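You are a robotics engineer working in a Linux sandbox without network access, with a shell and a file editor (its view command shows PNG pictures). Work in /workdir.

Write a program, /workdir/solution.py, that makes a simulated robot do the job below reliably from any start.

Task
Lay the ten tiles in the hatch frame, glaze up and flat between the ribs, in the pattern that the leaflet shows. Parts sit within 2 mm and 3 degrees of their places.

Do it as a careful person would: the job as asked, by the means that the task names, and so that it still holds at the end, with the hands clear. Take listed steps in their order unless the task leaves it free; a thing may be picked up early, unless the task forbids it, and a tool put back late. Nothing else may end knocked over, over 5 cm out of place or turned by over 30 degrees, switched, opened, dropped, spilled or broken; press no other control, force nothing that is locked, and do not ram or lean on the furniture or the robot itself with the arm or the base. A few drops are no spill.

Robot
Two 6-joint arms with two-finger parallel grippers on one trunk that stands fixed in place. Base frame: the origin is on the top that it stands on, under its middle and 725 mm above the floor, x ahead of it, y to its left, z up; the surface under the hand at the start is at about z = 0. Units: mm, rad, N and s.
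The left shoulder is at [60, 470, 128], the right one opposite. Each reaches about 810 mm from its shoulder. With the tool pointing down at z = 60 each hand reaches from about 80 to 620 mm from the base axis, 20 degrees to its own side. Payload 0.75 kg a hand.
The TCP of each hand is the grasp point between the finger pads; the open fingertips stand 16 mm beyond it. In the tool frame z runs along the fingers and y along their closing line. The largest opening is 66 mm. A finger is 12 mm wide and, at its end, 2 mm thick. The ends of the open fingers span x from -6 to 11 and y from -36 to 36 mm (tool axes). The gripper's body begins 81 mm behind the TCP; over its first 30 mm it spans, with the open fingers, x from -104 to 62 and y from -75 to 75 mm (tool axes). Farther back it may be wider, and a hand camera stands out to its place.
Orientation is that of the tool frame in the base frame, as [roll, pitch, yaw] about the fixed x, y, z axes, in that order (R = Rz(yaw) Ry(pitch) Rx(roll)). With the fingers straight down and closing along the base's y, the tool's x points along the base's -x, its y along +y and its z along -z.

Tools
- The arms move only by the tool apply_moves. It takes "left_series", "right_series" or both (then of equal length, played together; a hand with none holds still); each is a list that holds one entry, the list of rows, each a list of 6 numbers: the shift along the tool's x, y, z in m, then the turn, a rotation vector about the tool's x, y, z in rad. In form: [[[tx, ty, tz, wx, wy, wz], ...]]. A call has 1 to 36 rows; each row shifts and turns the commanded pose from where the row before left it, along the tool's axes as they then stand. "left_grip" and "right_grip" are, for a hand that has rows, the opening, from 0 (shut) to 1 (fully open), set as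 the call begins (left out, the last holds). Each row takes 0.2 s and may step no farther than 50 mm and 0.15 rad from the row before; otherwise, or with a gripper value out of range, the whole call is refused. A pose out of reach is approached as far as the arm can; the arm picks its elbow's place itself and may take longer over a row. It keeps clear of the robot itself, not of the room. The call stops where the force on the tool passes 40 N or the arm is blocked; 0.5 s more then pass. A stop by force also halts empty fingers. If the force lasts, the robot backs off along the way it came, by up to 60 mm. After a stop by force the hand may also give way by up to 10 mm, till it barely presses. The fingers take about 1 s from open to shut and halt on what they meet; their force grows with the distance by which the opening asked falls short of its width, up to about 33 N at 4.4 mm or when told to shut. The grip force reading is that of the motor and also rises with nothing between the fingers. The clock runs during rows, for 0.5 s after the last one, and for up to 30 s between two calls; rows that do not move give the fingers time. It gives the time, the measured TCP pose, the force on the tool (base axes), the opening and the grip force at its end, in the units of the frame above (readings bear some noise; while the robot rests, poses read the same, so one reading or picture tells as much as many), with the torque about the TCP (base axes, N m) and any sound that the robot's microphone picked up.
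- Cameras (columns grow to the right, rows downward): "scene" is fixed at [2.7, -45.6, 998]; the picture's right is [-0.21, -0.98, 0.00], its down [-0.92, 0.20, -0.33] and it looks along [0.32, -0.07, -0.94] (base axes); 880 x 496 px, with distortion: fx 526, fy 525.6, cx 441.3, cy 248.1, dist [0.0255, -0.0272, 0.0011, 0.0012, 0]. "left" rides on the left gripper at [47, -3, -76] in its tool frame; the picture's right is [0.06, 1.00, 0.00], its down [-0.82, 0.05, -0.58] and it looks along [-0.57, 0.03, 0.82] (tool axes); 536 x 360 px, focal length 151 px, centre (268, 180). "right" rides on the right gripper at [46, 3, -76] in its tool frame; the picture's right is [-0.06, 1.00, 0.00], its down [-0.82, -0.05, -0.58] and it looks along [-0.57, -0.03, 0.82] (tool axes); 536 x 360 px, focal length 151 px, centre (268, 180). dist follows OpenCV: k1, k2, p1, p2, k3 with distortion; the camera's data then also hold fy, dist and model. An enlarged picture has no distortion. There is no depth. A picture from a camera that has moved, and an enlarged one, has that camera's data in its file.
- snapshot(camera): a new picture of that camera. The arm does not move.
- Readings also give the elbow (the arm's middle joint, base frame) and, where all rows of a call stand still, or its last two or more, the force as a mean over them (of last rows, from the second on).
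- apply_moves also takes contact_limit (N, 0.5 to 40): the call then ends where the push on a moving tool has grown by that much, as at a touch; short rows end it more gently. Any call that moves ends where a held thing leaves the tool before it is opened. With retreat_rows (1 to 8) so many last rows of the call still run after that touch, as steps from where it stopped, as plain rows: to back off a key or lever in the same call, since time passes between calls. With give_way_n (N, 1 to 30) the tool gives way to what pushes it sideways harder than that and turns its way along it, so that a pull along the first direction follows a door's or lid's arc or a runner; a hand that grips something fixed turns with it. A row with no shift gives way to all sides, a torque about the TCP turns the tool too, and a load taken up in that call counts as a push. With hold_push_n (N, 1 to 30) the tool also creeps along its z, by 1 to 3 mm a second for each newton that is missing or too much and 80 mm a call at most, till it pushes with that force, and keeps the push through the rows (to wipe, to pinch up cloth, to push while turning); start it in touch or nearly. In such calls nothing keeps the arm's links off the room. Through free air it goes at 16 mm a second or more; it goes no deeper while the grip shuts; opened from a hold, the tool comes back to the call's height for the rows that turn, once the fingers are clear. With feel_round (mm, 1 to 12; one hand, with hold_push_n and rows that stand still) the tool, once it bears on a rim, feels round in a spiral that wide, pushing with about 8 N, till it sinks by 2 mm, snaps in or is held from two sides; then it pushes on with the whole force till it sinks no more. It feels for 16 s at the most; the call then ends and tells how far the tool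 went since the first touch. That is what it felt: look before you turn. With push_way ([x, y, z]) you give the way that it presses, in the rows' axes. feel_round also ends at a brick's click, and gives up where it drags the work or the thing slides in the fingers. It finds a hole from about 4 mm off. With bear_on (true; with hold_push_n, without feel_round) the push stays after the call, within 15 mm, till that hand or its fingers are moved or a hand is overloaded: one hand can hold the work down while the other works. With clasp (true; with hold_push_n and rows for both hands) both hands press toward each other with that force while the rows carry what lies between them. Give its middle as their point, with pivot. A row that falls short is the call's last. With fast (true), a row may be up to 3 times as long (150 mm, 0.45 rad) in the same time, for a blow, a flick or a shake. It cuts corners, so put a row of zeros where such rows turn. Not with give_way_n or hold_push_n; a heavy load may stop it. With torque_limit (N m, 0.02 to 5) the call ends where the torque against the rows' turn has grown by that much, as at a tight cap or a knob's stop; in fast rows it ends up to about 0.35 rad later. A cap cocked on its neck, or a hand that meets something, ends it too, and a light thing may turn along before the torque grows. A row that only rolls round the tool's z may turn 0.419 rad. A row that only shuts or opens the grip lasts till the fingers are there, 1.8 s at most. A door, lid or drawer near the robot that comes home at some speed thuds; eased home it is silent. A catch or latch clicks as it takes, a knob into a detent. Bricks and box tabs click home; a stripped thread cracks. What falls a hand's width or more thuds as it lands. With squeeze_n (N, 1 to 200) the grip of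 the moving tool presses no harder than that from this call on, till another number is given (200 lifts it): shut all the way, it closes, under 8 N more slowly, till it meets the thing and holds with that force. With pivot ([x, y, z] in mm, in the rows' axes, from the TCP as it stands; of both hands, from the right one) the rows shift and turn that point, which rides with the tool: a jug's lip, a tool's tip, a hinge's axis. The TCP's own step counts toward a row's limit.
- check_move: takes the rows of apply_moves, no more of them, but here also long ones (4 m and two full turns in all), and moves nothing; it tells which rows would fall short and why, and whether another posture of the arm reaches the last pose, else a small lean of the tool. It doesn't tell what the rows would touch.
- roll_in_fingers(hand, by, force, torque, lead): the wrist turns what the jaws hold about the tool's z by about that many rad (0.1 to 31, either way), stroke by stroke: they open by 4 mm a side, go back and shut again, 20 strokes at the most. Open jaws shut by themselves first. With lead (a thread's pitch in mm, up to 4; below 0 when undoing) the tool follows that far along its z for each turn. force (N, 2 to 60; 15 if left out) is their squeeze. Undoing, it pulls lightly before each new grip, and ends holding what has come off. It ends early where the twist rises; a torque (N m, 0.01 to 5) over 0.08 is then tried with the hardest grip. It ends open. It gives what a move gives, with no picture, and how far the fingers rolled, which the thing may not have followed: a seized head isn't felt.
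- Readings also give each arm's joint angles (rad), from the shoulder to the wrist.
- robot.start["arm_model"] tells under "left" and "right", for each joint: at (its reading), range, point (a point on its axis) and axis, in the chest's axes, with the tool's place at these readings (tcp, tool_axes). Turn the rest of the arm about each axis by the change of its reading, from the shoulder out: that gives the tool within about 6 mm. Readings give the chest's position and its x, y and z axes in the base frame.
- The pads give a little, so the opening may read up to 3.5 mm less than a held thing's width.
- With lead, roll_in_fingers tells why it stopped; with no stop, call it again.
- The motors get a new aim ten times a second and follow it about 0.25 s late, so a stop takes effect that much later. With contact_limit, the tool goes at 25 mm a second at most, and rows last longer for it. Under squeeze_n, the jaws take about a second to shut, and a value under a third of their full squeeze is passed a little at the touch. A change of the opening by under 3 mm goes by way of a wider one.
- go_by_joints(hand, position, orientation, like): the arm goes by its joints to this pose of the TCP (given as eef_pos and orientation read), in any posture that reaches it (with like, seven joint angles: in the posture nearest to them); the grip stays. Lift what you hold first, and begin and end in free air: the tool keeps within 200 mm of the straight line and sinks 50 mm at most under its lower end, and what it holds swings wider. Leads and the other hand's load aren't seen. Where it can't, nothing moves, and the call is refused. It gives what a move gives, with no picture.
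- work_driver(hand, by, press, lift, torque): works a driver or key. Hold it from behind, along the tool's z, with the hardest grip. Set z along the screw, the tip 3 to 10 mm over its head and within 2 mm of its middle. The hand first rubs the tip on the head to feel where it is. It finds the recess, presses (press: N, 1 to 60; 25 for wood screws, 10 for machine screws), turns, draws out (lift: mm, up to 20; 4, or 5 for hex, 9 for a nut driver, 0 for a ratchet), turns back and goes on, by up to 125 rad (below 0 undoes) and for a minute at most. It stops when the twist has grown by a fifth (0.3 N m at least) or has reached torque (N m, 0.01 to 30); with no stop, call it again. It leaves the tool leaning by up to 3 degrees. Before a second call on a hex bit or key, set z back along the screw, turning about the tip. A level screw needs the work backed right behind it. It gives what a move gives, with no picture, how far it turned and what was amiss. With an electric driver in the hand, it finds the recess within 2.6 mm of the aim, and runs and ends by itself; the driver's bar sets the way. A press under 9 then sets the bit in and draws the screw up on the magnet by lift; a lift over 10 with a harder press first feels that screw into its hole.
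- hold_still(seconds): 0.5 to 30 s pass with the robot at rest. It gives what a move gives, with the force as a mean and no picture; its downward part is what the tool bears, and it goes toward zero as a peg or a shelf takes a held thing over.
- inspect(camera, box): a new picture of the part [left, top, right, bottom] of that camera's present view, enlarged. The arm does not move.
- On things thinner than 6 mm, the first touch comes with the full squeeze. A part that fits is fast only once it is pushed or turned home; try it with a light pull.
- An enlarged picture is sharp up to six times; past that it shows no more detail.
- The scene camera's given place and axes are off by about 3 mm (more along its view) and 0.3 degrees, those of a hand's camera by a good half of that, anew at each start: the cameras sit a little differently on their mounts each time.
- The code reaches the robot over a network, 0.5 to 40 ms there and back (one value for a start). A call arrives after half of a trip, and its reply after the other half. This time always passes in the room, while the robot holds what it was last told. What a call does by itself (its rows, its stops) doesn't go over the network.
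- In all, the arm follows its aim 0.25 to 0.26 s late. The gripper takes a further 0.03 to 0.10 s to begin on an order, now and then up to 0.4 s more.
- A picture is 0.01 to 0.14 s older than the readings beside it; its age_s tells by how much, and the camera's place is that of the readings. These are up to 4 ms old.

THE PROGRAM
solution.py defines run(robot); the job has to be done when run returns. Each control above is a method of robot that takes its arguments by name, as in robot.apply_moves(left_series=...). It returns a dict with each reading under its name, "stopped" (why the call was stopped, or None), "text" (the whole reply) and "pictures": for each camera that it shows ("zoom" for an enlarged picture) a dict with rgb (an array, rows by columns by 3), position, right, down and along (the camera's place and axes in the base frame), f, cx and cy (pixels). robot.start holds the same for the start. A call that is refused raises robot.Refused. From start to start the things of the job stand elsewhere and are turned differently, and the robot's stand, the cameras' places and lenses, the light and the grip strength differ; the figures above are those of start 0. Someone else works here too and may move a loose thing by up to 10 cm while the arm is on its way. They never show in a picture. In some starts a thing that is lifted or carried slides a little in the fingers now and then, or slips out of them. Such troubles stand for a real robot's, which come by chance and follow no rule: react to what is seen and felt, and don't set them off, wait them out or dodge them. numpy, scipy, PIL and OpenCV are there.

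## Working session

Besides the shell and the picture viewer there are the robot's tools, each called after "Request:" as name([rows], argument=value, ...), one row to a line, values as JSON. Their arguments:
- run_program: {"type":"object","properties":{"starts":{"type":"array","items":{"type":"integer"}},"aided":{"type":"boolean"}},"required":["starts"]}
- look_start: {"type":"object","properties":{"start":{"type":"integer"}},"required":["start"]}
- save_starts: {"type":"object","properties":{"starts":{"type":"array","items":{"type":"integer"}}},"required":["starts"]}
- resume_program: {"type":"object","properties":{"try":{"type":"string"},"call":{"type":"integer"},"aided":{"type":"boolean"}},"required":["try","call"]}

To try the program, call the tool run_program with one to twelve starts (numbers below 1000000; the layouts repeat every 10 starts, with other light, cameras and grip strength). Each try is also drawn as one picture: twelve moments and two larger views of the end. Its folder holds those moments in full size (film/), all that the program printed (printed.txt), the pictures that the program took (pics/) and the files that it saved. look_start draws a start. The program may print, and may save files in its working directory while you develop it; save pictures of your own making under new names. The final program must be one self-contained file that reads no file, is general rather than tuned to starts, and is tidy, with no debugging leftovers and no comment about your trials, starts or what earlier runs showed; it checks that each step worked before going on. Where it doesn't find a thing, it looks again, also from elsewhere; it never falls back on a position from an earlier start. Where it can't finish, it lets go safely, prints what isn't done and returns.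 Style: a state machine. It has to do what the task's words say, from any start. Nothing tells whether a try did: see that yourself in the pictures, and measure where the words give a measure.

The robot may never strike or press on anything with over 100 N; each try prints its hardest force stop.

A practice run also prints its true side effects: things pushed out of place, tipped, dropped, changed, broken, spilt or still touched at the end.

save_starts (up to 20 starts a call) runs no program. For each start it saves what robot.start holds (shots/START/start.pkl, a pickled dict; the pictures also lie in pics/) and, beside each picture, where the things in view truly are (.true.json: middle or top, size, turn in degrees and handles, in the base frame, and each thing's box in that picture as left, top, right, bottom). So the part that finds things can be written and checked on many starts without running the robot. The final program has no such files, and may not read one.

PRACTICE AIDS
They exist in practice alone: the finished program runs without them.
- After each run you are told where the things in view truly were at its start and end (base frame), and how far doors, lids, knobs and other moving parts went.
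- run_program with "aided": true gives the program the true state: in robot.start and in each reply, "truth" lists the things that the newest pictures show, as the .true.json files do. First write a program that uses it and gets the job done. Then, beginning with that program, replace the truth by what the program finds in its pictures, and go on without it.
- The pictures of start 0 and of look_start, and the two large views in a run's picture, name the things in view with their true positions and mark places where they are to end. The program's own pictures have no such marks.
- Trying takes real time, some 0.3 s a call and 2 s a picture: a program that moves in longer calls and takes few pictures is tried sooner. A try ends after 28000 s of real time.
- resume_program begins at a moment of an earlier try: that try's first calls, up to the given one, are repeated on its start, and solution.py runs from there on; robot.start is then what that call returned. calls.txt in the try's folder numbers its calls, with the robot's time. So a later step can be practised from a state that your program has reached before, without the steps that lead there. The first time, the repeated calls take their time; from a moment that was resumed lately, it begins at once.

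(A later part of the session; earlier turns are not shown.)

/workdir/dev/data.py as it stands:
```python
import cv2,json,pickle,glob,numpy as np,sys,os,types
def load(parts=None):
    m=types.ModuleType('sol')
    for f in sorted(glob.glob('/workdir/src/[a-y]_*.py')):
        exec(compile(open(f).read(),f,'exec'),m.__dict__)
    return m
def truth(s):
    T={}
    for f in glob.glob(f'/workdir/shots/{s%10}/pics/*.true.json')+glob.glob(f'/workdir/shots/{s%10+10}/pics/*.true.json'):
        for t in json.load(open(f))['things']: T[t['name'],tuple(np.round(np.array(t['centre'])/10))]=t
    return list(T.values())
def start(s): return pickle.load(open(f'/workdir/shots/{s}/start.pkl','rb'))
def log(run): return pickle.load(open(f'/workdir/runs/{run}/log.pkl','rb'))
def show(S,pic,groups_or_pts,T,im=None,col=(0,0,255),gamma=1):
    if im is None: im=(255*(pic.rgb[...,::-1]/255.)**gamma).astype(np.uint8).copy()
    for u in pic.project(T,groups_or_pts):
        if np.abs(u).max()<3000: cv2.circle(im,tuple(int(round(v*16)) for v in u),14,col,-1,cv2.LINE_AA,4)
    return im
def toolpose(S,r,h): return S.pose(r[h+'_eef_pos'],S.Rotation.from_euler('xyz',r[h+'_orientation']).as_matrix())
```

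```bash
cd /workdir; python3 dev/story.py 024_start2310 024_start125 024_start127 024_start128 | cut -c1-900
```

```text
== 024_start2310 survey@0
11 35s yellow(26,0): Al g down spoil@22 Ar Ar g c lay(4) [0.3/-0.2]
66 116s blue(-26,0): Ar g STOP@74:slip recover@74 seek_tile@76 Ar g down spoil@90 Ar Ar g c lay(2) [0.6/-0.1]
127 218s black(-26,65): Ar49 g down spoil@135 Al23 g down Ar49 g c lay(4) [0.8/1.6?] rub [0.8/1.7]
203 340s red(-26,39): Ar49 g down spoil@213 Ar49 seek_tile@224 Al49 g down Ar49 g c lay(3) [0.3/0.6]
271 447s red(39,-52): Ar49 g down spoil@283 Ar23 g c lay(3) [0.4/0.3]
323 524s black(13,-52): Ar49 g down spoil@333 Ar49 seek_tile@345 Ar49(3) rub [n1 2.5/1.4?] Ar49(3) rub [n1 2.5/1.6?] Ar49(3) rub [n1 2.4/1.5?] Ar49(3) rub [2.2/-0.2]
393 651s teal(52,52): Ar g down spoil@401 Ar Ar g c STOP@425:slip recover@425 seek_tile@427 Ar Ar(6) g c lay(2) [0.8/2.7?] rub [0.9/2.7?] rub [1.2/0.4]
476 784s teal(-52,-52): Al g blocked@492 down spoil@510 Ar g c lay(4) [0.6/0.3]
549 880s cream(-78,26): Ar g down spoil@559 Ar Ar g c STOP@581:slip recover@581 seek_tile@584 Ar g c lay(3) [0.5/-0.1]
617 981s cream(78,-26): Ar g blocked@628 Al g blocked@640 Ar g blocked@659 Ar g blocked@675 Al g blocked@689 Ar g blocked@702 Al g blocked@717 Ar g blocked@730 Al g blocked@745 Ar g blocked@757 Al g blocked@771 Ar g blocked@785 Al g blocked@801 Al g blocked@812 Ar g blocked@825 Ar g blocked@837
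838 1373s review@838 yelr [0.3/-0.2] blur [0.5/-0.1] blar [0.4/0.7] redr [0.2/0.0] redr [0.7/0.4] blar [0.8/-3.9] tear [1.0/-0.1] tear [0.4/0.3] crer [0.5/-0.1] Al g blocked@911 blocked@918 Ar g blocked@930 Ar g blocked@941 Al g blocked@956 Ar g blocked@969 Al g blocked@984 Ar g blocked@996 Ar g blocked@1007
1008 1631s review@1008
 1010 1638 real 1915 cpu 111
== 024_start125 survey@0
26 95s yellow(26,0): Al g down spoil@36 Ar g c lay(4) [0.2/-0.2]
79 172s blue(-26,0): Ar g down spoil@87 Ar Ar g c lay(2) [0.8/-0.1]
123 244s black(-26,65): Ar49 g down spoil@131 Ar49 seek_tile@142 Ar49 seek_tile@148 survey@153 Al49 survey@175 Al49 seek_tile@197 Al23 g down Ar49 g c lay(4) [0.4/0.6?] rub [n1 1.0/1.5?] Ar49(3) rub [n1 0.8/1.5]
270 608s red(-26,39): Al23 g down spoil@284 Ar49 g c lay(4) [0.6/0.6]
326 680s red(39,-52): Ar23 g down spoil@340 Ar23 g blocked@358 Al23 g blocked@370 Ar23 g blocked@382 Al23 g blocked@394 Ar23 g blocked@407 Al23 g blocked@419 Ar23 g blocked@431 Al23 g blocked@445 Ar23 g blocked@459 Ar23 g blocked@471 Al23 g blocked@483 Al23 g blocked@494 Ar23 g blocked@506 Al23 g blocked@520 Ar23 g blocked@534
538 1065s black(13,-52): Al23 seek_tile@540 Al23 seek_tile@544 survey@549 Al49 survey@571 Al23 seek_tile@593 Al23 seek_tile@599 Al23 Al49 survey@607 Al23 seek_tile@629 Al23 seek_tile@635 survey@640 Al23 Al23 survey@664 Al23 Al23 seek_tile@688 survey@693 Al23 Al23 seek_tile@717 Al49 survey@722
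741 1816s teal(52,52): Ar g down spoil@753 Ar Al g down Ar g c lay(3) [0.2/-0.1]
810 1934s teal(-52,-52): Ar g down spoil@823 Ar Ar g c lay(5) [0.9/0.5]
875 2027s cream(-78,26): Ar g down spoil@885 Ar seek_tile@897 Ar g c lay(6) [0.3/-0.1]
940 2123s cream(78,-26): Ar g down spoil@952 Al Al g down Ar g c lay(2) [0.4/0.2]
1006 2236s review@1006 yelr [0.4/0.0] blur [0.7/0.0] blar [1.8/3.3?] rub [0.8/1.4] redr [0.9/0.7] tear [0.8/-0.1] tear [1.0/0.5] crer [0.5/-0.1] crer [0.6/0.1]
1072 2318s red(39,-52): Al23 g blocked@1081 Ar23 g blocked@1093 Al23 g blocked@1105 Ar23 g blocked@1119 Al23 g blocked@1133 Ar23 g blocked@1148 Ar23 g blocked@1160 Al23 g blocked@1172
1173 2503s black(13,-52): Al23 Al23 seek_tile@1180 survey@1186 Al23 Al23 seek_tile@1210 survey@1215 Al23 Al49 Al49 Al23 survey@1243
1262 2828s review@1262
 1263 2835 real 3105 cpu 146
== 024_start127 survey@0
11 35s yellow(26,0): Al g down spoil@21 Ar Ar g blocked@42 c lay(5) [2.1/4.8 RIDE5/22?] rub [0.8/4.1 RIDE4/22?] rub [0.8/-0.1]
85 145s blue(-26,0): Ar g down spoil@95 Ar Ar g c lay(2) [0.3/-0.1]
128 208s black(-26,65): Ar49 g down spoil@139 Ar23 seek_tile@149 survey@153 Al49 g down Ar49 g c lay(3) [0.2/0.5?] rub [0.3/0.8]
204 333s red(-26,39): Ar49 g down spoil@214 Ar49 seek_tile@226 Al23 g down Ar49 g c lay(2) [0.4/0.6]
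266 442s red(39,-52): Ar49 g down spoil@275 Ar23 Ar49 g c lay(3) [0.2/0.4]
315 513s black(13,-52): Ar49 g down spoil@326 Ar49 seek_tile@337 survey@341 Ar49 g c lay(4) [1.0/1.7?] rub [1.0/1.5]
402 682s teal(52,52): Ar g down spoil@410 Al g down Ar g c lay(4) [0.8/0.2]
474 798s teal(-52,-52): Ar g down spoil@487 Ar Ar g c lay(4) [0.5/0.5]
531 889s cream(-78,26): Al g down spoil@539 Al Ar g c lay(3) [0.8/-0.1]
576 957s cream(78,-26): Ar g down spoil@592 Ar seek_tile@603 Ar g c lay(4) [0.3/0.4]
639 1056s review@639 yelr [0.7/0.4] blur [0.5/-0.2] blar [0.3/0.9] redr [0.4/0.3] redr [0.3/0.3] blar [n1 1.1/5.6?] tear [0.8/-0.0] tear [0.5/0.5] crel [0.8/-0.1] crer [0.5/0.1]
705 1159s black(13,-52): Ar49(3) rub [n1 1.1/5.4?] Ar49(3) rub [0.7/1.3]
727 1200s review@727
 728 1204 real 1485 cpu 96
== 024_start128 survey@0
17 59s yellow(26,0): Al g blocked@25 down spoil@27 Ar g c lay(3) [0.5/-0.1]
68 141s blue(-26,0): Ar g down spoil@76 Ar Ar g c lay(2) [0.5/0.1]
109 210s black(-26,65): Ar23 g down spoil@122 Ar23 g c lay(2) [0.7/0.0?] rub [1.6/1.8]
163 292s red(-26,39): Ar49 g down spoil@171 Al49 g down Ar49 g c lay(2) [0.2/0.0]
222 400s red(39,-52): Ar49 g down spoil@231 Ar23 g c lay(2) [0.3/0.5]
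264 466s black(13,-52): Ar49 Al23 g down spoil@280 Ar49 seek_tile@293 Ar49 seek_tile@299 Ar23 g c lay(2) [n1 2.2/3.0?] Ar23(3) rub [2.1/4.5?] rub [0.8/2.8?] rub [1.5/3.2?] rub [1.0/1.6]
364 672s teal(52,52): Ar g down spoil@375 Ar g c lay(3) [0.5/0.2]
423 766s teal(-52,-52): Al g down spoil@431 Ar seek_tile@444 Ar g c lay(2) [0.8/0.6]
476 855s cream(-78,26): Ar g down spoil@487 Ar seek_tile@498 Ar g c lay(2) [0.7/-0.4]
524 938s cream(78,-26): Ar g down spoil@537 Ar g c lay(2) [0.4/-0.1]
571 1020s review@571 yelr [0.9/0.0] blur [0.3/-0.0] blar [1.4/2.9?] rub [1.7/3.0] redr [0.8/0.3] redr [0.7/0.7] blar [1.6/4.4?] rub [1.9/3.8?] rub [1.5/4.4?] rub [1.5/4.6?] tear [1.0/0.5] tear [0.4/-0.2] crer [0.3/0.4] crer [0.5/-0.0]
668 1170s review@668
 669 1176 real 1425 cpu 85
```

```bash
cd /workdir; awk '$1>=323 && $1<=395' runs/024_start2310/log.txt | cut -c1-220 | grep -v drive | head -150
```

```text
 323   524    TRUE red tilt 0 z [8.0, 18.0] at [0.1 0.1] rubs 0 -> choose SEATED
 323   524 CHOOSE 
 323   524 APPROACH Slot(colour='black', x=13, y=-52, yaw=1.5707963267948966) right <black> [ 65.3 -61.9   0. ] r=408 direct=False width 49 grip [ 0.   0.   5.   6.3 -6.3 89.8] ODD []
 327   536     tile 30/31 moved [ 0.6  0.4  0.3  0.   0.  -0.1]
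 327   536 GRASP  ODD []
 329   538     tile 33/33 moved [ 0.1 -0.1 -0.1  0.1  0.1  0.2]
 331   539     tile 37/38 moved [ 0.1 -0.1  0.1  0.3  0.1 -0.2]
 333   543 SET_DOWN hand in tile [-0.   0.2  4.8  6.  -6.  89.9] gap 47.8
 333   543 SPOIL 78
 337   549     tile 21/23 moved [ 0.  -0.3 -0.   0.2  0.   0.1]
 337   549     tile 21/23 moved [ 0.  -0.3 -0.1  0.7  0.1  0.1]
 342   557 CHOOSE 
 342   557 APPROACH Slot(colour='black', x=13, y=-52, yaw=1.5707963267948966) right <black> [149.9 -45.1   0. ] r=434 direct=True width 49 grip [ 0.  0.  5.  0.  0. 90.] ODD []
 345   561     tile 6/18 moved [-0.1  6.9 -0.1  0.   0.   2.5]
 345   561     tile 6/18 moved [ 0.4  6.2 -1.9 -1.3  3.2  1.4]
 345   561     tile 8/20 moved [ 1.8  6.8 -1.  -1.4  1.8  1.9]
 345   561     tile 7/20 moved [-0.   6.5 -1.8 -2.2  2.2  1.8]
 345   561     tile 5/16 moved [-0.1 -0.5  0.  -0.  -0.  -0.7]
 345   561     tile 7/17 moved [-0.3  0.5  0.1 -1.5  1.9  0.6]
 345   561     tile 6/18 moved [-0.5  0.4 -0.7  1.1  2.3  1.1]
 345   561     tile 7/19 moved [-2.1  0.7 -0.7 -1.5 -1.3 -0.2]
 345   561     tile 8/32 moved [ 1.4 -2.   0.  -0.  -0.  -0.1]
 345   561 SEEK_TILE 
 347   564 CHOOSE 
 347   564 APPROACH Slot(colour='black', x=13, y=-52, yaw=1.5707963267948966) right <black> [ 228.9 -204.6    4. ] r=315 direct=True width 49 grip [ 0.  0.  5.  0.  0. 90.] ODD []
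 350   573     tile 22/30 moved [ 2.1 -6.7  0.2 -0.   0.   8.7]
 350   573     tile 29/33 moved [-2.  -5.9  3.2 -2.5  3.1  9. ]
 350   573     tile 27/33 moved [-0.9 -5.4  1.6 -4.7  2.1  9.3]
 350   573     tile 29/35 moved [-3.8 -5.4 -1.3  0.5  0.2 10.1]
 350   573     frame 133/142 moved [-0.4  1.1 -0.  -0.1 -0.3  0.3]
 350   573    offset 49.37 -2.0 1.9 [ -0.2  -1.1  -0.1  -5.5  -3.6 178.5]
 350   573    offset 1.76 -2.0 1.9 [ 0.2  1.1 -0.1 -2.3  3.5 -1.4]
 350   573    offset 1.76 -2.0 1.9 [ 0.2  1.1 -0.1 -2.3  3.5 -1.4]
 350   573 RUB_IN 
 352   577      settle [ 1.  -1.3 -0.3 -0.2  0.2  0.2] -> [ 1.  -1.3 -0.3 -0.2  0.2  0.2]
 353   582       rubbed: hand-target [ 1.  -0.5 -3.7] force [-1.4, 1.2, 2.6]
 354   583 CHECK 
 357   587     frame 134/163 moved [ 1.   0.3 -0.1  0.1  0.2 -0.2]
 357   587     tile 29/30 moved [ 2.3 -1.  -0.8  0.  -5.2 -0.8]
 359   590     frame 204/207 moved [-0.8  0.5  0.4  0.2  0.1  0.2]
 359   590     tile 20/39 moved [-0.   0.9 -1.2  0.5  2.4  0.9]
 359   590    verdict 1 2.5 -3.0 1.4
 359   590    TRUE black tilt 0 z [8.0, 18.0] at [  0.1 -25.9] rubs 1 -> choose NO
 359   590 CHOOSE 
 359   590 APPROACH Slot(colour='black', x=13, y=-52, yaw=1.5707963267948966) right <black> [ 232.5 -198.     8.4] r=322 direct=True width 49 grip [ 0.  0.  5.  0.  0. 90.] ODD []
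 361   593     tile 10/29 moved [ 4.2  3.4  0.   0.  -0.   0.5]
 361   593     tile 24/45 moved [ 3.   2.4  0.3 -2.7  0.7  0. ]
 361   593     tile 7/48 moved [ 1.7  0.   0.2 -1.1  0.5  1.5]
 361   593     tile 8/33 moved [ 0.1 -0.   0.  -0.1  0.   0.2]
 361   593     tile 26/31 moved [-0.7  0.4  0.8  0.  -0.  -0.1]
 361   593     tile 41/45 moved [ 0.6  1.   4.1 -4.1 -0.2 -1.2]
 361   593     tile 39/49 moved [-1.3  1.3  4.5 -1.   4.5 -0.1]
 361   593     tile 27/37 moved [ 0.2  1.9  2.8  1.1 -0.1  0. ]
 361   593     frame 158/172 moved [-0.1 -0.8 -0.2 -0.2 -0.3 -0. ]
 361   593    offset 49.39 -0.2 1.6 [  0.2  -0.5   0.7   0.2  -6.4 178.7]
 361   593    offset 1.00 -0.2 1.6 [-0.2  0.5  0.7 -4.1 -0.1 -1.2]
 361   593    offset 1.00 -0.2 1.6 [-0.2  0.5  0.7 -4.1 -0.1 -1.2]
 361   593 RUB_IN 
 363   597      settle [ 1.5  0.3 -0.9 -0.1 -0.1 -0.4] -> [ 1.5  0.3 -0.9 -0.1 -0.1 -0.4]
 364   602       rubbed: hand-target [ 0.3 -0.3 -2.5] force [-2.9, -3.0, 1.1]
 365   603 CHECK 
 368   608     frame 131/163 moved [ 0.8  0.3 -0.3 -0.1  0.3 -0.1]
 368   608     tile 26/29 moved [ 2.2 -0.8 -0.8  0.5 -5.4 -0.9]
 370   610     frame 206/212 moved [-0.7  0.3  0.4  0.2 -0.1  0.1]
 370   610     tile 19/40 moved [-0.1  0.8 -1.1  0.7  2.1  0.9]
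 370   610    verdict 1 2.5 -3.2 1.6
 370   610    TRUE black tilt 0 z [8.0, 18.0] at [  0.1 -25.9] rubs 2 -> choose NO
 370   610 CHOOSE 
 370   610 APPROACH Slot(colour='black', x=13, y=-52, yaw=1.5707963267948966) right <black> [ 232.5 -198.1    8.4] r=322 direct=True width 49 grip [ 0.  0.  5.  0.  0. 90.] ODD []
 372   614     tile 8/29 moved [ 4.3  2.9 -0.   0.  -0.   1.2]
 372   614     tile 23/44 moved [ 3.2  2.4  0.3 -3.   0.5 -0. ]
 372   614     tile 9/47 moved [ 1.7  3.7 -0.5 -2.   0.9  1.1]
 372   614     tile 8/33 moved [ 0.3 -0.5  0.1 -0.3 -0.1  0.6]
 372   614     tile 12/37 moved [-1.2  0.  -0.   0.  -0.   4. ]
 372   614     tile 10/37 moved [ 0.5 -0.1 -0.6 -1.3 -3.9  1. ]
 372   614     tile 12/40 moved [ 0.1 -0.7 -0.2  1.6 -1.1  0.5]
 372   614     tile 10/42 moved [ 1.1 -1.3  0.5  1.3  1.3  0.8]
 372   614     tile 22/30 moved [-0.5  0.3  0.5 -0.   0.   0.9]
 372   614     tile 39/44 moved [ 1.5  1.7  4.8 -3.4 -4.9  0. ]
 372   614     tile 38/46 moved [ 0.   1.1 -0.1 -1.1  2.2 -0.1]
 372   614     tile 30/37 moved [ 0.4  2.2  3.   1.3  0.2 -0.1]
 372   614     frame 150/161 moved [ 0.1 -0.9 -0.3 -0.2 -0.2  0. ]
 372   614    offset 49.46 -1.3 4.2 [  -0.5   -1.     1.4   -7.5    5.4 -179.7]
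 372   614    offset 1.11 -1.3 4.2 [ 0.5  1.   1.4 -3.4 -4.8  0. ]
 372   614    offset 1.11 -1.3 4.2 [ 0.5  1.   1.4 -3.4 -4.8  0. ]
 372   614 RUB_IN 
 374   618      settle [ 0.1  0.3 -0.4  0.1 -0.1  0.1] -> [ 0.1  0.3 -0.4  0.1 -0.1  0.1]
 375   623       rubbed: hand-target [ 1.2  2.4 -1.8] force [-1.0, 0.2, 2.0]
 376   624 CHECK 
 379   628     frame 136/169 moved [ 0.7  0.4 -0.1  0.   0.2 -0.1]
 379   628     tile 26/29 moved [ 2.1 -0.8 -1.   0.4 -5.8 -1.2]
 381   631     frame 211/213 moved [-0.8  0.7  0.4  0.2 -0.   0.1]
 381   631     tile 13/41 moved [ 0.   0.3 -0.5 -0.6  0.8  0.4]
 381   631    verdict 1 2.4 -3.6 1.5
 381   631    TRUE black tilt 0 z [8.0, 18.0] at [  0.1 -25.9] rubs 3 -> choose NO
 381   631 CHOOSE 
 381   631 APPROACH Slot(colour='black', x=13, y=-52, yaw=1.5707963267948966) right <black> [ 233.  -197.9    8.4] r=323 direct=True width 49 grip [ 0.  0.  5.  0.  0. 90.] ODD []
 383   634     tile 9/29 moved [ 4.7  3.6  0.   0.  -0.   0.1]
 383   634     tile 10/44 moved [ 3.5  2.4 -0.1 -0.7  1.8  0.4]
 383   634     tile 26/47 moved [ 2.1  2.3 -0.6 -0.7  1.1  0. ]
 383   634     tile 25/49 moved [ 0.6  1.3 -0.  -1.7 -0.1 -0.2]
 383   634     tile 9/43 moved [ 3.4  2.8 -0.1  0.  -0.   6.5]
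 383   634     tile 10/36 moved [-0.4 -0.3  0.7  0.4  2.1 -4.2]
 383   634     tile 10/29 moved [ 0.8  4.3  0.8 -1.5 -3.   2.3]
 383   634     tile 13/49 moved [ 2.2  2.8  0.7 -1.4 -0.5  1. ]
 383   634     tile 24/31 moved [ 0.2  3.3  0.8 -0.   0.  -1.8]
 383   634     tile 42/44 moved [ 1.   1.9  4.4 -2.2  4.8 -1.1]
 383   634     tile 40/45 moved [ 1.3  0.5 -1.8 -5.  -2.4  0. ]
 383   634     tile 38/49 moved [-0.4  0.4 -0.8 -1.9 -2.2  0.3]
 383   634     frame 148/158 moved [ 0.3 -1.2  0.  -0.1 -0.3  0. ]
 383   634    offset 49.45 -1.8 3.3 [  0.3  -0.9   0.8  -7.5  -3.4 178.7]
 383   634    offset 1.49 -1.8 3.3 [-0.3  0.9  0.8 -2.2  4.8 -1.2]
 383   634    offset 1.49 -1.8 3.3 [-0.3  0.9  0.8 -2.2  4.8 -1.2]
 383   634 RUB_IN 
 385   638      settle [ 1.2 -0.7 -0.9 -0.1 -0.2 -0.1] -> [ 1.2 -0.7 -0.9 -0.1 -0.2 -0.1]
 386   643       rubbed: hand-target [ 0.2 -0.2 -3. ] force [-2.9, -3.1, 1.4]
 387   645 CHECK 
 390   649     frame 144/166 moved [ 0.7  0.2 -0.4 -0.1  0.3 -0.1]
 390   649     tile 27/29 moved [ 2.3 -0.9 -0.8  0.9 -5.3 -1.1]
 392   651     frame 198/200 moved [-1.   1.   0.5  0.2 -0.1  0.1]
 392   651     tile 23/39 moved [-0.1  0.8 -1.2  0.5  2.4  1. ]
 392   651    verdict 2 2.2 -3.4 -0.2
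 393   651    TRUE black tilt 0 z [8.0, 18.0] at [  0.1 -25.9] rubs 4 -> choose SEATED
 393   651 CHOOSE 
 393   651 APPROACH Slot(colour='teal', x=52, y=52, yaw=0) right <teal> [ 252.7 -345.9    0. ] r=229 direct=False width 49 grip [  0.   0.   5.   0.   0. 180.] ODD []
 395   655     tile 91/91 moved [ 0.1 -0.5  0.3  0.  -0.4 -1.4]
 395   655 GRASP  ODD []
```

```bash
cd /workdir; awk '$1>=617 && $1<=680' runs/024_start2310/log.txt | cut -c1-220 | head -150; ls runs/024_start2310/pics | awk -F_ '$1>=335 && $1<=400' | grep png | tr '\n' ' '
```

```text
 617   981    TRUE cream tilt 0 z [8.0, 18.0] at [-0.8 -0.5] rubs 0 -> choose SEATED
 617   981 CHOOSE 
 617   981 APPROACH Slot(colour='cream', x=78, y=-26, yaw=1.5707963267948966) right <cream> [ 95.2 -34.3   0. ] r=437 direct=False width 49 grip [  0.   0.   5.   0.   0. 180.] ODD [('long t', [99.0, -40.0, 11.0], 25.0, 
 618   985       drive r [-217.4   82.3    2.3] miss [-0.6 -0.6  5.7] at [143.  -44.   53.6] gap 66.2
 619   986       drive r [-39.9  14.3  -5.7] miss [0.3 0.8 0.7] at [102.7 -30.   48.6] gap 66.2
 620   986     tile 66/104 moved [-0.  -1.1 -1.4 -0.  -0.2 -4. ]
 620   986     tile 73/98 moved [-2.5 -3.4 -1.3  0.  -0.2  0.2]
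 620   986 GRASP  ODD [('long t', [99.0, -40.0, 11.0], 25.0, 16)]
 621   988       drive r [ -8.7  -8.2 -30.8] miss [-0.6  2.   0.5] at [ 93.8 -36.2  18.9] gap 66.2
 622   988     tile 98/110 moved [ 1.2  0.3  1.7  0.1 -0.  -0. ]
 623   990       drive r [ 1.7 -1.1  0.1] miss [-0.9  1.   0.2] at [ 94.5 -36.4  19.2] gap 66.2
 623   990      settle [ 1.6 -1.2  1.2 -0.   0.1  0.1] -> [ 0.9 -1.   1.   0.1  0.4  0. ]
 624   990     tile 99/111 moved [-0.2  0.3  0.5  0.2 -0.   0. ]
 625   991       drive r [  0.3  -1.  -12.6] miss [1.1 1.7 3.3] at [ 96.1 -35.5   9.9] gap 65.9
 626   991     tile 98/121 moved [ 0.1 -0.1  0.5  0.2  0.2 -0.1]
 627   992       drive r [-0.9 -1.8 -2.8] miss [0.3 1.2 2.9] at [ 95.6 -36.2  10.1] gap 65.8
 628   994       drive r [-0.3 -1.2 -2.9] miss [0.2 1.2 2.9] at [ 95.5 -36.1  10.1] gap 65.7
 628   994      BLOCKED [-0.9 -1.8 -2.8 -0.1  0.3 -0.4] -> [-0.2 -1.2 -3.   0.2 -0.1 -0. ]
 629   995       drive r [ 0.5  0.  34.9] miss [ 1.5 -0.8 -0.5] at [ 97.1 -36.9  44.5] gap 65.8
 629   995 CHOOSE 
 630   997       drive r [ 43.5 -18.2   0.1] miss [0.6 0.4 0.4] at [142.  -53.3  45. ] gap 65.8
 631  1002       drive r [ 139.  -469.1  176.2] miss [-2.4 -0.5  0.5] at [ 297.6 -517.6  220.5] gap 65.8
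 631  1002 APPROACH Slot(colour='cream', x=78, y=-26, yaw=1.5707963267948966) left <cream> [ 95.3 -37.3   2.1] r=508 direct=False width 49 grip [  0.    0.    5.   12.6  -0.  179.6] ODD [('long t', [99.0, -41.0, 11.0], 2
 632  1007       drive l [-162.6 -569.2 -168.7] miss [ 2.2 -0.7 -1. ] at [144.6 -47.8  53.2] gap 65.8
 633  1009       drive l [-42.6  13.6   1. ] miss [-0.1 -1.1 -1.2] at [102.4 -34.9  53. ] gap 65.8
 634  1009     tile 79/91 moved [ 6.6 -1.1  1.2  0.1 -0.1 -3.9]
 634  1009     tile 79/91 moved [ 2.5  2.5  1.2  0.1 -0.1  0.2]
 634  1009 GRASP  ODD [('long t', [99.0, -41.0, 11.0], 26.0, 16)]
 635  1011       drive l [ -4.9   1.  -32.5] miss [ 0.2 -0.7 -1.2] at [ 96.9 -34.4  18.3] gap 65.8
 636  1011     tile 85/110 moved [-0.6 -0.3  0.9  0.1 -0.  -0.2]
 637  1013       drive l [ -0.5   0.1 -12. ] miss [ 0.3 -1.4  4.9] at [ 96.6 -35.8  11.2] gap 65.8
 638  1013     tile 93/117 moved [-0.3  0.1  0.2  0.1 -0.   0.1]
 639  1014       drive l [-0.6  1.4 -4.7] miss [ 1.  -1.6  4. ] at [ 97.  -36.   10.5] gap 65.8
 640  1015       drive l [-1.   1.6 -4. ] miss [ 1.  -1.9  4.1] at [ 96.9 -36.3  10.7] gap 65.8
 640  1015      BLOCKED [-0.6  1.4 -4.7  0.5 -0.   0.1] -> [-0.9  1.9 -4.1  0.3 -0.6 -0.2]
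 641  1016       drive l [-0.1  0.  34.5] miss [-0.1  0.  -2. ] at [ 96.9 -36.3  43. ] gap 65.8
 641  1016 CHOOSE 
 642  1018       drive l [-0.   0.   8.6] miss [-0.5  0.8 -0.2] at [ 96.4 -35.4  51.3] gap 65.8
 643  1019       drive l [ 66.  -23.3  -0.1] miss [ 0.3  0.2 -1. ] at [162.1 -59.3  50.4] gap 65.8
 644  1025       drive l [139.5 580.7 170.9] miss [-1.3 -1.9  1.2] at [298.8 515.1 221.2] gap 65.8
 644  1025 APPROACH Slot(colour='cream', x=78, y=-26, yaw=1.5707963267948966) right <cream> [ 96.  -34.4   1.6] r=437 direct=False width 49 grip [0. 0. 5. 0. 8. 0.] ODD [('long t', [99.0, -41.0, 11.0], 26.0, 16)]
 646  1034       drive r [-140.6  464.5 -172.1] miss [-0.9 -0.6  0. ] at [137.1 -59.4  49.5] gap 65.8
 647  1036       drive r [-36.5  18.   -0.1] miss [ 0.9 -0.1  0.2] at [100.7 -42.7  49.6] gap 65.8
 648  1036     tile 78/88 moved [ 4.1 -1.4  3.4  0.3 -0.3 -3.2]
 648  1036     tile 78/88 moved [-3.9 -2.8  3.4  0.3 -0.3  0.9]
 648  1036 GRASP  ODD [('long t', [99.0, -41.0, 11.0], 26.0, 16)]
 649  1038       drive r [ -8.1   2.8 -28.1] miss [0.  1.1 1.9] at [ 93.  -38.7  22.8] gap 65.8
 650  1038     tile 77/88 moved [0.2 0.  0.6 0.  0.  0.1]
 651  1039       drive r [ -0.1  -0.9 -15.2] miss [0.6 0.2 2.8] at [ 93.8 -39.4  10.4] gap 65.8
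 652  1039     tile 80/94 moved [ 0.3  0.2  0.6  0.1 -0.  -0.1]
 653  1040       drive r [-0.5  0.1 -2.3] miss [0.5 1.4 1.3] at [ 93.8 -37.9   9.4] gap 65.8
 654  1042       drive r [-0.5 -1.4 -1.2] miss [0.1 0.7 1.2] at [ 93.5 -38.5   9.5] gap 65.8
 655  1043       drive r [-0.1 -0.8 -1.3] miss [0.1 0.7 1.3] at [ 93.5 -38.5   9.5] gap 65.8
 656  1044       drive r [-0.1 -0.7 -1.3] miss [0.2 0.7 1.2] at [ 93.6 -38.5   9.4] gap 65.8
 656  1044      settle [-0.5  0.1 -2.2 -0.2  0.1 -0.1] -> [-0.2 -0.7 -1.2 -0.3 -0.   0.1]
 657  1044     tile 78/93 moved [-0.4 -0.2  0.1  0.1  0.1  0.5]
 658  1045       drive r [-0.5 -1.1 -1.1] miss [0.7 1.1 1.1] at [ 93.9 -38.6   9.4] gap 65.8
 659  1046       drive r [-0.8 -1.1 -1.1] miss [0.6 0.8 1.1] at [ 93.7 -38.9   9.4] gap 65.8
 659  1046      BLOCKED [-0.5 -1.1 -1.1 -0.3  0.1  0.6] -> [-0.6 -0.8 -1.1 -0.2 -0.1  0.1]
 662  1056       drive r [ 0.4  0.  28.4] miss [ 0.1 -2.2 -1.7] at [ 93.5 -40.   43.3] gap 64.2
 662  1056 CHOOSE 
 662  1056 APPROACH Slot(colour='cream', x=78, y=-26, yaw=1.5707963267948966) right <cream> [ 93.1 -39.6   3.2] r=432 direct=False width 49 grip [  0.    0.    5.   12.6  -0.  179.6] ODD [('long t', [103.0, -51.0, 10.0],
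 663  1058       drive r [ 61.5 -28.6   0.2] miss [ 0.9 -1.2 -2.4] at [157.1 -67.9  40.8] gap 64.2
 665  1067       drive r [-15.   18.5   8.1] miss [0.2 2.  2.1] at [141.3 -48.7  50.4] gap 64.2
 666  1069       drive r [-40.4  13.9  -2.2] miss [ 0.6 -1.   0.3] at [100.9 -37.   48.5] gap 64.2
 667  1069     tile 67/92 moved [  2.3 -12.3  -3.3   0.2  -0.3   8.4]
 667  1069     tile 78/95 moved [-3.3 -2.4 -3.3  0.3 -0.4 -1.6]
 667  1069     tile 67/92 moved [  2.3 -12.3  -3.3   0.2  -0.3   8.4]
 667  1069 GRASP  ODD [('long t', [103.0, -51.0, 10.0], 34.0, 13)]
 668  1071       drive r [ -3.1 -15.4 -33.3] miss [0.5 1.1 0.1] at [ 98.9 -50.   16.7] gap 64.2
 669  1071     tile 93/112 moved [ 1.4  1.7  3.9  0.6  0.4 -0.6]
 670  1072       drive r [-0.3  1.   3.7] miss [ 0.  -0.4 -0.9] at [ 98.6 -49.4  19.6] gap 64.2
 670  1072      settle [-0.3  1.   3.8  0.2  0.7 -0.4] -> [ 0.   0.4  0.9 -0.1  0.8 -0.1]
 671  1072     tile 91/110 moved [-0.3  0.1  0.1 -0.   0.1  0.1]
 672  1074       drive r [ -0.5   0.1 -13.1] miss [ 0.6 -0.1  3.4] at [ 99.  -49.1  10. ] gap 64.1
 673  1074     tile 100/120 moved [ 0.2  0.1  0.7  0.1  0.2 -0.1]
 674  1075       drive r [-0.5  0.2 -2.7] miss [0.5 1.1 2.3] at [ 99.  -47.9   9.6] gap 63.9
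 675  1076       drive r [-0.5 -1.1 -2.3] miss [0.5 1.  2.2] at [ 99.  -48.    9.5] gap 63.9
 675  1076      BLOCKED [-0.5  0.2 -2.7 -0.2  0.2 -0.2] -> [-0.5 -1.  -2.2 -0.6  0.1 -0. ]
 676  1078       drive r [ 0.5  0.1 35.4] miss [ 0.2  0.2 -0.8] at [ 99.3 -47.8  44.2] gap 64.0
 676  1078 CHOOSE 
 677  1080       drive r [ 53.3 -27.8   0.3] miss [-1.1  0.7 -1.2] at [152.6 -73.3  43. ] gap 64.0
 678  1084       drive r [ 129.3 -448.2  178.6] miss [-2.1 -0.7 -0.7] at [ 297.9 -517.8  219.2] gap 64.0
 678  1084 APPROACH Slot(colour='cream', x=78, y=-26, yaw=1.5707963267948966) left <cream> [ 98.4 -48.9   2.3] r=520 direct=False width 49 grip [0. 0. 5. 0. 8. 0.] ODD [('long t', [103.0, -52.0, 10.0], 35.0, 13)]
 679  1091       drive l [-171.4 -594.6 -169.1] miss [ 3.6 -1.2 -2.8] at [133.2 -76.7  51.3] gap 65.8
 680  1093       drive l [-33.8  18.2   2.8] miss [-1.6 -3.2 -0.3] at [ 98.2 -61.3  53.7] gap 65.8
335_zoom.png 337_zoom.png 339_zoom.png 342_zoom.png 348_zoom.png 350_zoom.png 352_zoom.png 357_zoom.png 361_zoom.png 363_zoom.png 364_scene.png 368_zoom.png 370_zoom.png 372_zoom.png 378_zoom.png 387_zoom.png 389_right.png 392_zoom.png 400_zoom.png 
```

```bash
cd /workdir; cat src/b_find.py; sed -n 1,60p src/a_geom.py
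```

```text
# ---------------------------------------------------------------- finding things roughly

TABLE = (0, 630, -720, 720)  # the part of the table that is searched: x from, to, y from, to
# Of the log colour against the table's grey: hue, its allowance, the range of saturation and the least value.
HUES = {"teal": (179, 25, 0.2, 9, -1.2), "blue": (116, 28, 0.1, 9, -1.2), "red": (-13, 15, 0.22, 9, -1.2),
        "yellow": (-75, 20, 0.19, 9, -1.2), "cream": (-75, 30, 0.06, 0.26, -0.05),
        "orange": (-45, 14, 0.4, 9, -1.2), "back": (-54, 13, 0.122, 0.33, -0.7)}


class Plan:
    """A picture redrawn as a map of the table, seen from straight above."""

    def __init__(self, picture, camera, area=TABLE, step=2.0, height=8.0):
        self.origin, self.step = np.array([area[0], area[2]]), step
        self.camera, self.height = camera, height
        x, y = np.meshgrid(np.arange(area[0], area[1], step), np.arange(area[2], area[3], step))
        points = np.dstack([x, y, np.full_like(x, height)])
        rgb = picture.sample(picture.project(inverse(camera), points))
        self.seen = np.isfinite(rgb[..., 0]) & (carry(inverse(camera), points)[..., 2] > 20)
        self.seen &= (x >= TABLE[0]) & (x < TABLE[1]) & (y >= TABLE[2]) & (y < TABLE[3])
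        self.log = np.log(np.nan_to_num(rgb) + 2)
        known = self.log[self.seen]
        if len(known):
            bright = known.mean(1)
            self.log -= np.median(known[bright >= np.percentile(bright, 35)], 0)
        smooth = cv2.GaussianBlur(self.log, (0, 0), 0.8)
        red, blue = smooth[..., 0] - smooth[..., 1], smooth[..., 2] - smooth[..., 1]
        self.hue, self.saturation = np.degrees(np.arctan2(blue, red)), np.hypot(red, blue)
        self.value = smooth.mean(2)

    def mask(self, colour):
        if colour == "black":
            return self.seen & (self.value < -0.55) & (self.saturation < 0.2)
        hue, allowance, low, high, darkest = HUES[colour.split()[-1]]
        return (self.seen & (np.abs((self.hue - hue + 180) % 360 - 180) < allowance)
                & (self.saturation > low) & (self.saturation < high) & (self.value > darkest))

    def at(self, layer, points):
        cells = np.round((points[:, :2] - self.origin) / self.step).astype(int)
        cells = np.clip(cells, 0, np.array(layer.shape[1::-1]) - 1)
        return layer[cells[:, 1], cells[:, 0]]

    def patches(self, colour):
        """Pose, size and fullness of the rectangles round the patches of one colour."""
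        mask = self.mask(colour).astype(np.uint8)
        brush = np.ones((int(5 / self.step) | 1,) * 2, np.uint8)
        if colour in ("blue", "yellow", "back"):
            mask = cv2.morphologyEx(mask, cv2.MORPH_CLOSE, brush, iterations=2)
        if colour != "back":
            mask = cv2.morphologyEx(mask, cv2.MORPH_OPEN, brush)
        for contour in cv2.findContours(mask, cv2.RETR_EXTERNAL, cv2.CHAIN_APPROX_SIMPLE)[0]:
            centre, size, angle = cv2.minAreaRect(contour)
            if max(size) * self.step > 12:
                yaw = np.radians(angle + (90 if size[0] < size[1] else 0))
                yield (flat(*(self.origin + self.step * np.array(centre)), yaw),
                       self.step * (np.sort(size)[::-1] + 1),
                       cv2.contourArea(contour) / max(1, size[0] * size[1]))

    def tiles(self, colour, slack=1.0):
        """Poses of the tiles of one colour that are seen whole, the likeliest first."""
        size, found = np.array(SIZES[colour]), []
        for place, extent, fullness in self.patches(colour):
            excess, flank = extent - size - 2, 6 * apart(place, self.camera) / self.camera[2, 3]
            misfit = np.abs(excess - np.clip(excess, 0, flank)) / (5 + 0.09 * size) / slack
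            if misfit.max() > 1 or fullness < 0.68:
                continue
            ring = carry(place, along(outline(extent / 2 + 7), 5)[0])
            light = self.at(self.seen, ring) & (self.at(self.value, ring) > -0.5)
            if light.mean() > (0.8 if colour == "black" else 0.5):
                found.append((misfit.sum() + 4 * (2 - fullness - light.mean()), place))
        return [place for _, place in sorted(found, key=lambda entry: entry[0])]

    def standing(self, glaze):
        """A tile that stands on a long side shows a thin band of glaze beside a bare stripe. Gives the
        middle of each such band, with x toward the stripe, and how much of the stripe shows."""
        length, width = SIZES[glaze]
        line, bare, found = along([((0, -0.3 * length, 0), (0, 0.3 * length, 0))], 2)[0], self.mask("back"), []
        for band, extent, fullness in self.patches(glaze):
            if 0.6 * length < extent[0] < 1.4 * length and extent[1] < 0.85 * width and fullness > 0.5:
                sides = [band @ flat(0, 0, yaw) @ pose((extent[1] / 2, 0, 0)) for yaw in (QUARTER, -QUARTER)]
                shares = [np.any([self.at(bare, carry(side, line + (k / 2, 0, 0))) for k in range(8)], 0).mean()
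                          for side in sides]
                contrast = np.linalg.norm(self.at(self.log, carry(band @ flat(0, 0, QUARTER), line)))
                found.append((contrast, sides[np.argmax(shares)], np.ptp(shares)))
        return [entry[1:] for entry in sorted(found, key=lambda entry: -entry[0])]

    def share(self, colour, place):
        """How much of a tile at `place` would show its colour, of all that is seen of it."""
        points = carry(place, np.vstack([along(outline(np.array(SIZES[colour]) * k), 4)[0] for k in (0.2, 0.4)]))
        return self.at(self.mask(colour), points).sum() / max(8, self.at(self.seen, points).sum())

    def guesses(self, colour, known):
        """Poses at which a tile best covers what shows of its colour, apart from the `known` tiles.
        This also finds one that gleams, is cut off or lies against others."""
        def box(tile, place, margin):
            points = carry(place, corners(np.array(SIZES[tile]) / 2 + margin))[:, :2]
            return np.round(points / self.step).astype(np.int32)

        layer = np.where(self.seen, self.mask(colour), 0.3).astype(np.float32)
        for other, place in known:
            if other == colour:
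                cv2.fillConvexPoly(layer, box(other, pose((*-self.origin, 0)) @ place, 2), 0.2)
        reach, scores = int(70 / self.step), []
        yaws = np.arange(24) * np.pi / 24
        for yaw in yaws:
            inner, outer = (cv2.fillConvexPoly(np.zeros((2 * reach + 1,) * 2, np.float32),
                                               box(colour, flat(0, 0, yaw), margin) + reach, 1) for margin in (0, 9))
            scores.append(cv2.filter2D(layer, -1, inner / inner.sum() - (outer - inner) / (outer - inner).sum()))
        best, found = np.max(scores, 0), []
        while best.max() > 0.33 and len(found) < 3:
            row, column = np.unravel_index(best.argmax(), best.shape)
            yaw = yaws[np.argmax([score[row, column] for score in scores])]
            found.append(flat(*(self.origin + self.step * np.array([column, row])), yaw, self.height - THICK))
            cv2.circle(best, (int(column), int(row)), int(0.6 * SIZES[colour][0] / self.step), 0, -1)
        return found

    def frame(self):
        """The frame's pose, from its orange tab and the straight edges that go with it."""
        field = edge_field(self.log, ~self.seen, 0.7)
        points, ways = along(frame_lines(), 8)
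        shifts = np.mgrid[-15:16:3, -15:16:3].reshape(2, -1).T
        best, best_score = None, 0.3
        for tab, extent, _ in self.patches("orange"):
            if not 20 < extent[0] < 70 or extent[1] > 35:
                continue
            for yaw in np.radians(np.arange(0, 360, 2)):
                if abs(np.cos(yaw - yaw_of(tab))) < 0.8:
                    continue
                place = flat(*tab[:2, 3], yaw) @ pose((0, -OUTER[1] - 9, 0))
                spots = (carry(place, points)[:, :2] + shifts[:, None]).reshape(-1, 2)
                twice = 2 * (yaw + np.arctan2(ways[:, 1], ways[:, 0]))
                scores = -(self.at(field, spots).reshape(len(shifts), -1, 2)
                           * np.c_[np.cos(twice), np.sin(twice)]).sum(2).mean(1)
                if scores.max() > best_score:
                    best, best_score = pose((*shifts[scores.argmax()], 0)) @ place, scores.max()
        return best


def frame_lines():
    ribs = [((*a, RIDGE - 1.5), (*b, RIDGE - 1.5)) for a, b in RIBS]
    return ribs + outline(np.add(INNER, OUTER) / 2, RIM - 1)


def edge_field(log, hidden, blur):
    """For each pixel, the doubled direction across its edge, of length 0 (none) to 1 (clear)."""
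    smooth = cv2.GaussianBlur(log, (0, 0), blur)
    gx, gy = cv2.Sobel(smooth, cv2.CV_32F, 1, 0) / 8, cv2.Sobel(smooth, cv2.CV_32F, 0, 1) / 8
    xx, yy, xy = (gx * gx).mean(2), (gy * gy).mean(2), (gx * gy).mean(2)
    field = np.dstack([xx - yy, 2 * xy]) / (xx + yy + 0.012 ** 2)[..., None]
    field[cv2.dilate(hidden.astype(np.uint8), np.ones((5, 5))) > 0] = 0
    return cv2.GaussianBlur(field, (0, 0), 1.2)
"""Lays ten tiles in the hatch frame in the leaflet's pattern.

The scene camera tells roughly where things lie. Every grasp and every release is then aimed with
the hand's own camera, by fitting the known outlines of tile, frame and fingers to its pictures.
Units: mm, rad, s. Poses are 4 x 4 matrices; a twist is [shift, rotation vector].
"""
from collections import namedtuple
from copy import copy
from itertools import product

import cv2
import numpy as np
from scipy.ndimage import gaussian_filter1d, grey_opening, maximum_filter1d
from scipy.spatial.transform import Rotation

# ---------------------------------------------------------------- the job

# Tile and frame axes: origin under the middle, x along the long side, z up.
# The frame's y points to its orange tab.
THICK = 10.0
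GLAZES = {"yellow": (49, 49), "blue": (49, 49), "black": (49, 23), "red": (49, 23),
          "teal": (101, 49), "cream": (101, 49)}
# A tile that has fallen on its face shows its bare back, and goes by "red back" and the like.
SIZES = {**GLAZES, **{colour + " back": size for colour, size in GLAZES.items()}}
ROUNDING = 1.45  # of a tile's top edges
BORDER = 5.05  # from a square tile's side to its white line
FLOOR, RIDGE, RIM = 8.4, 12.0, 13.4
CREST, WALL = 11.0, 11.7  # heights of a rib's light line, and of the top of the rim's inner wall
INNER = (103.1, 77.1)
OUTER = (109.0, 83.0)
RIBS = [((-52, -26), (-52, 78)), ((0, -78), (0, 78)), ((52, -78), (52, 26)),
        ((26, -78), (26, -26)), ((-52, 26), (104, 26)), ((-104, -26), (52, -26)),
        ((-52, 52), (0, 52))]

# The places, in the leaflet's order.
Slot = namedtuple("Slot", "colour x y yaw")
QUARTER = np.pi / 2
SLOTS = [Slot("yellow", 26, 0, 0), Slot("blue", -26, 0, 0),
         Slot("black", -26, 65, 0), Slot("red", -26, 39, 0),
         Slot("red", 39, -52, QUARTER), Slot("black", 13, -52, QUARTER),
         Slot("teal", 52, 52, 0), Slot("teal", -52, -52, 0),
         Slot("cream", -78, 26, QUARTER), Slot("cream", 78, -26, QUARTER)]


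def glaze_name(colour):
    return colour.split()[0]


# ---------------------------------------------------------------- poses

def turn(vector):
    return Rotation.from_rotvec(vector).as_matrix()


def turn_of(matrix):
    return Rotation.from_matrix(matrix).as_rotvec()


def pose(position=(0, 0, 0), rotation=np.eye(3)):
    T = np.eye(4)
```

```bash
cd /workdir; grep -n -i "zoom\|snapshot" runs/024_start2310/calls.txt | awk -F: '$1>=330 && $1<=400' | cut -c1-150 | head -30; cat dev/replay.py | head -60; grep -h "rubbed" runs/*/log.txt | wc -l
```

```text
347:347 564.2 s snapshot
393:393 651.8 s snapshot
from data import *; from plot import *
S=load(); globals().update({k:v for k,v in S.__dict__.items() if not k.startswith('__')})
np.set_printoptions(precision=1, suppress=True, linewidth=200); DEG=np.r_[1,1,1,57.3,57.3,57.3]
_L={}
def fits(run):
    if run not in _L: _L[run]=pickle.load(open(f'/workdir/runs/{run}/log.pkl','rb'))[0]
    return _L[run]
_F={}
def pic(run,call,hidden=None):
    if run not in _F:
        fs=sorted((f for f in glob.glob(f'/workdir/runs/{run}/pics/*.png') if not os.path.basename(f).startswith('000')),key=lambda f:int(os.path.basename(f).split('_')[0]))
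        cs=[int(l.split()[0]) for l in open(f'/workdir/runs/{run}/calls.txt') if 'inspect' in l or 'snapshot' in l]; assert len(fs)==len(cs),(len(fs),len(cs)); _F[run]=dict(zip(cs,fs))
    f=_F[run][call]; d=json.load(open(f[:-3]+'json')); d['rgb']=cv2.imread(f)[...,::-1]
    p=Picture(d); p.call=call
    if hidden is not None: p.hidden=np.unpackbits(hidden)[:p.hidden.size].reshape(p.hidden.shape)>0
    return p
def groups_of(p,e,T):
    if e['name']=='fit_tile':
        return tile_edges(p,T,e['args'][0])
    return frame_edges(p,T,e['args'][2] if len(e['args'])>2 else [])
def draw(p,groups,T,scale=2,crop=None,marks=True,text=''):
    im=cv2.resize(p.rgb[...,::-1].astype(np.uint8),None,fx=scale,fy=scale,interpolation=cv2.INTER_CUBIC); U=[]
    for c in cv2.findContours(cv2.resize(p.hidden.astype(np.uint8),None,fx=scale,fy=scale,interpolation=0),cv2.RETR_LIST,cv2.CHAIN_APPROX_SIMPLE)[0]: cv2.polylines(im,[c],True,(200,200,0))
    for g in groups:
        g=thinned(p,T,g)
        if not len(g.points): continue
        J,i,off,st,seen=cross_edges(p,T,g,3); u=(p.project(T,g.points)+.5)*scale-.5; U.append(u[seen])
        for k in np.nonzero(seen)[0] if marks else ():
            ok=(np.abs(off[i==k])<1.2).any(); cv2.circle(im,tuple(int(round(v*16)) for v in u[k]),18,(0,255,0) if ok else (0,0,255),-1,cv2.LINE_AA,4)
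    if crop and U and len(np.vstack(U)):
        U=np.vstack(U); c=(U.min(0)+U.max(0))/2; w,h=crop; x=int(np.clip(c[0]-w/2,0,im.shape[1]-w)); y=int(np.clip(c[1]-h/2,0,im.shape[0]-h)); im=im[y:y+h,x:x+w].copy()
    cv2.putText(im,text,(3,13),0,.45,(255,0,255)); return im
def view(cases,name='fit_tile',scale=2,crop=(380,330),n=4,which=0,marks=True):
    ims=[]
    for run,call in cases:
        e=[e for e in fits(run) if e['call']==call and e['name']==name][which]; p=pic(run,call,e['hidden']); T=e['fit'][0]
        ims.append(draw(p,groups_of(p,e,T),T,scale,crop,marks,f"{run[-7:]} {call} {e['state']} {e['fit'][3]}/{e['fit'][2]}"))
    cv2.imwrite('/workdir/v/a.png',grid(ims,n))
246
```

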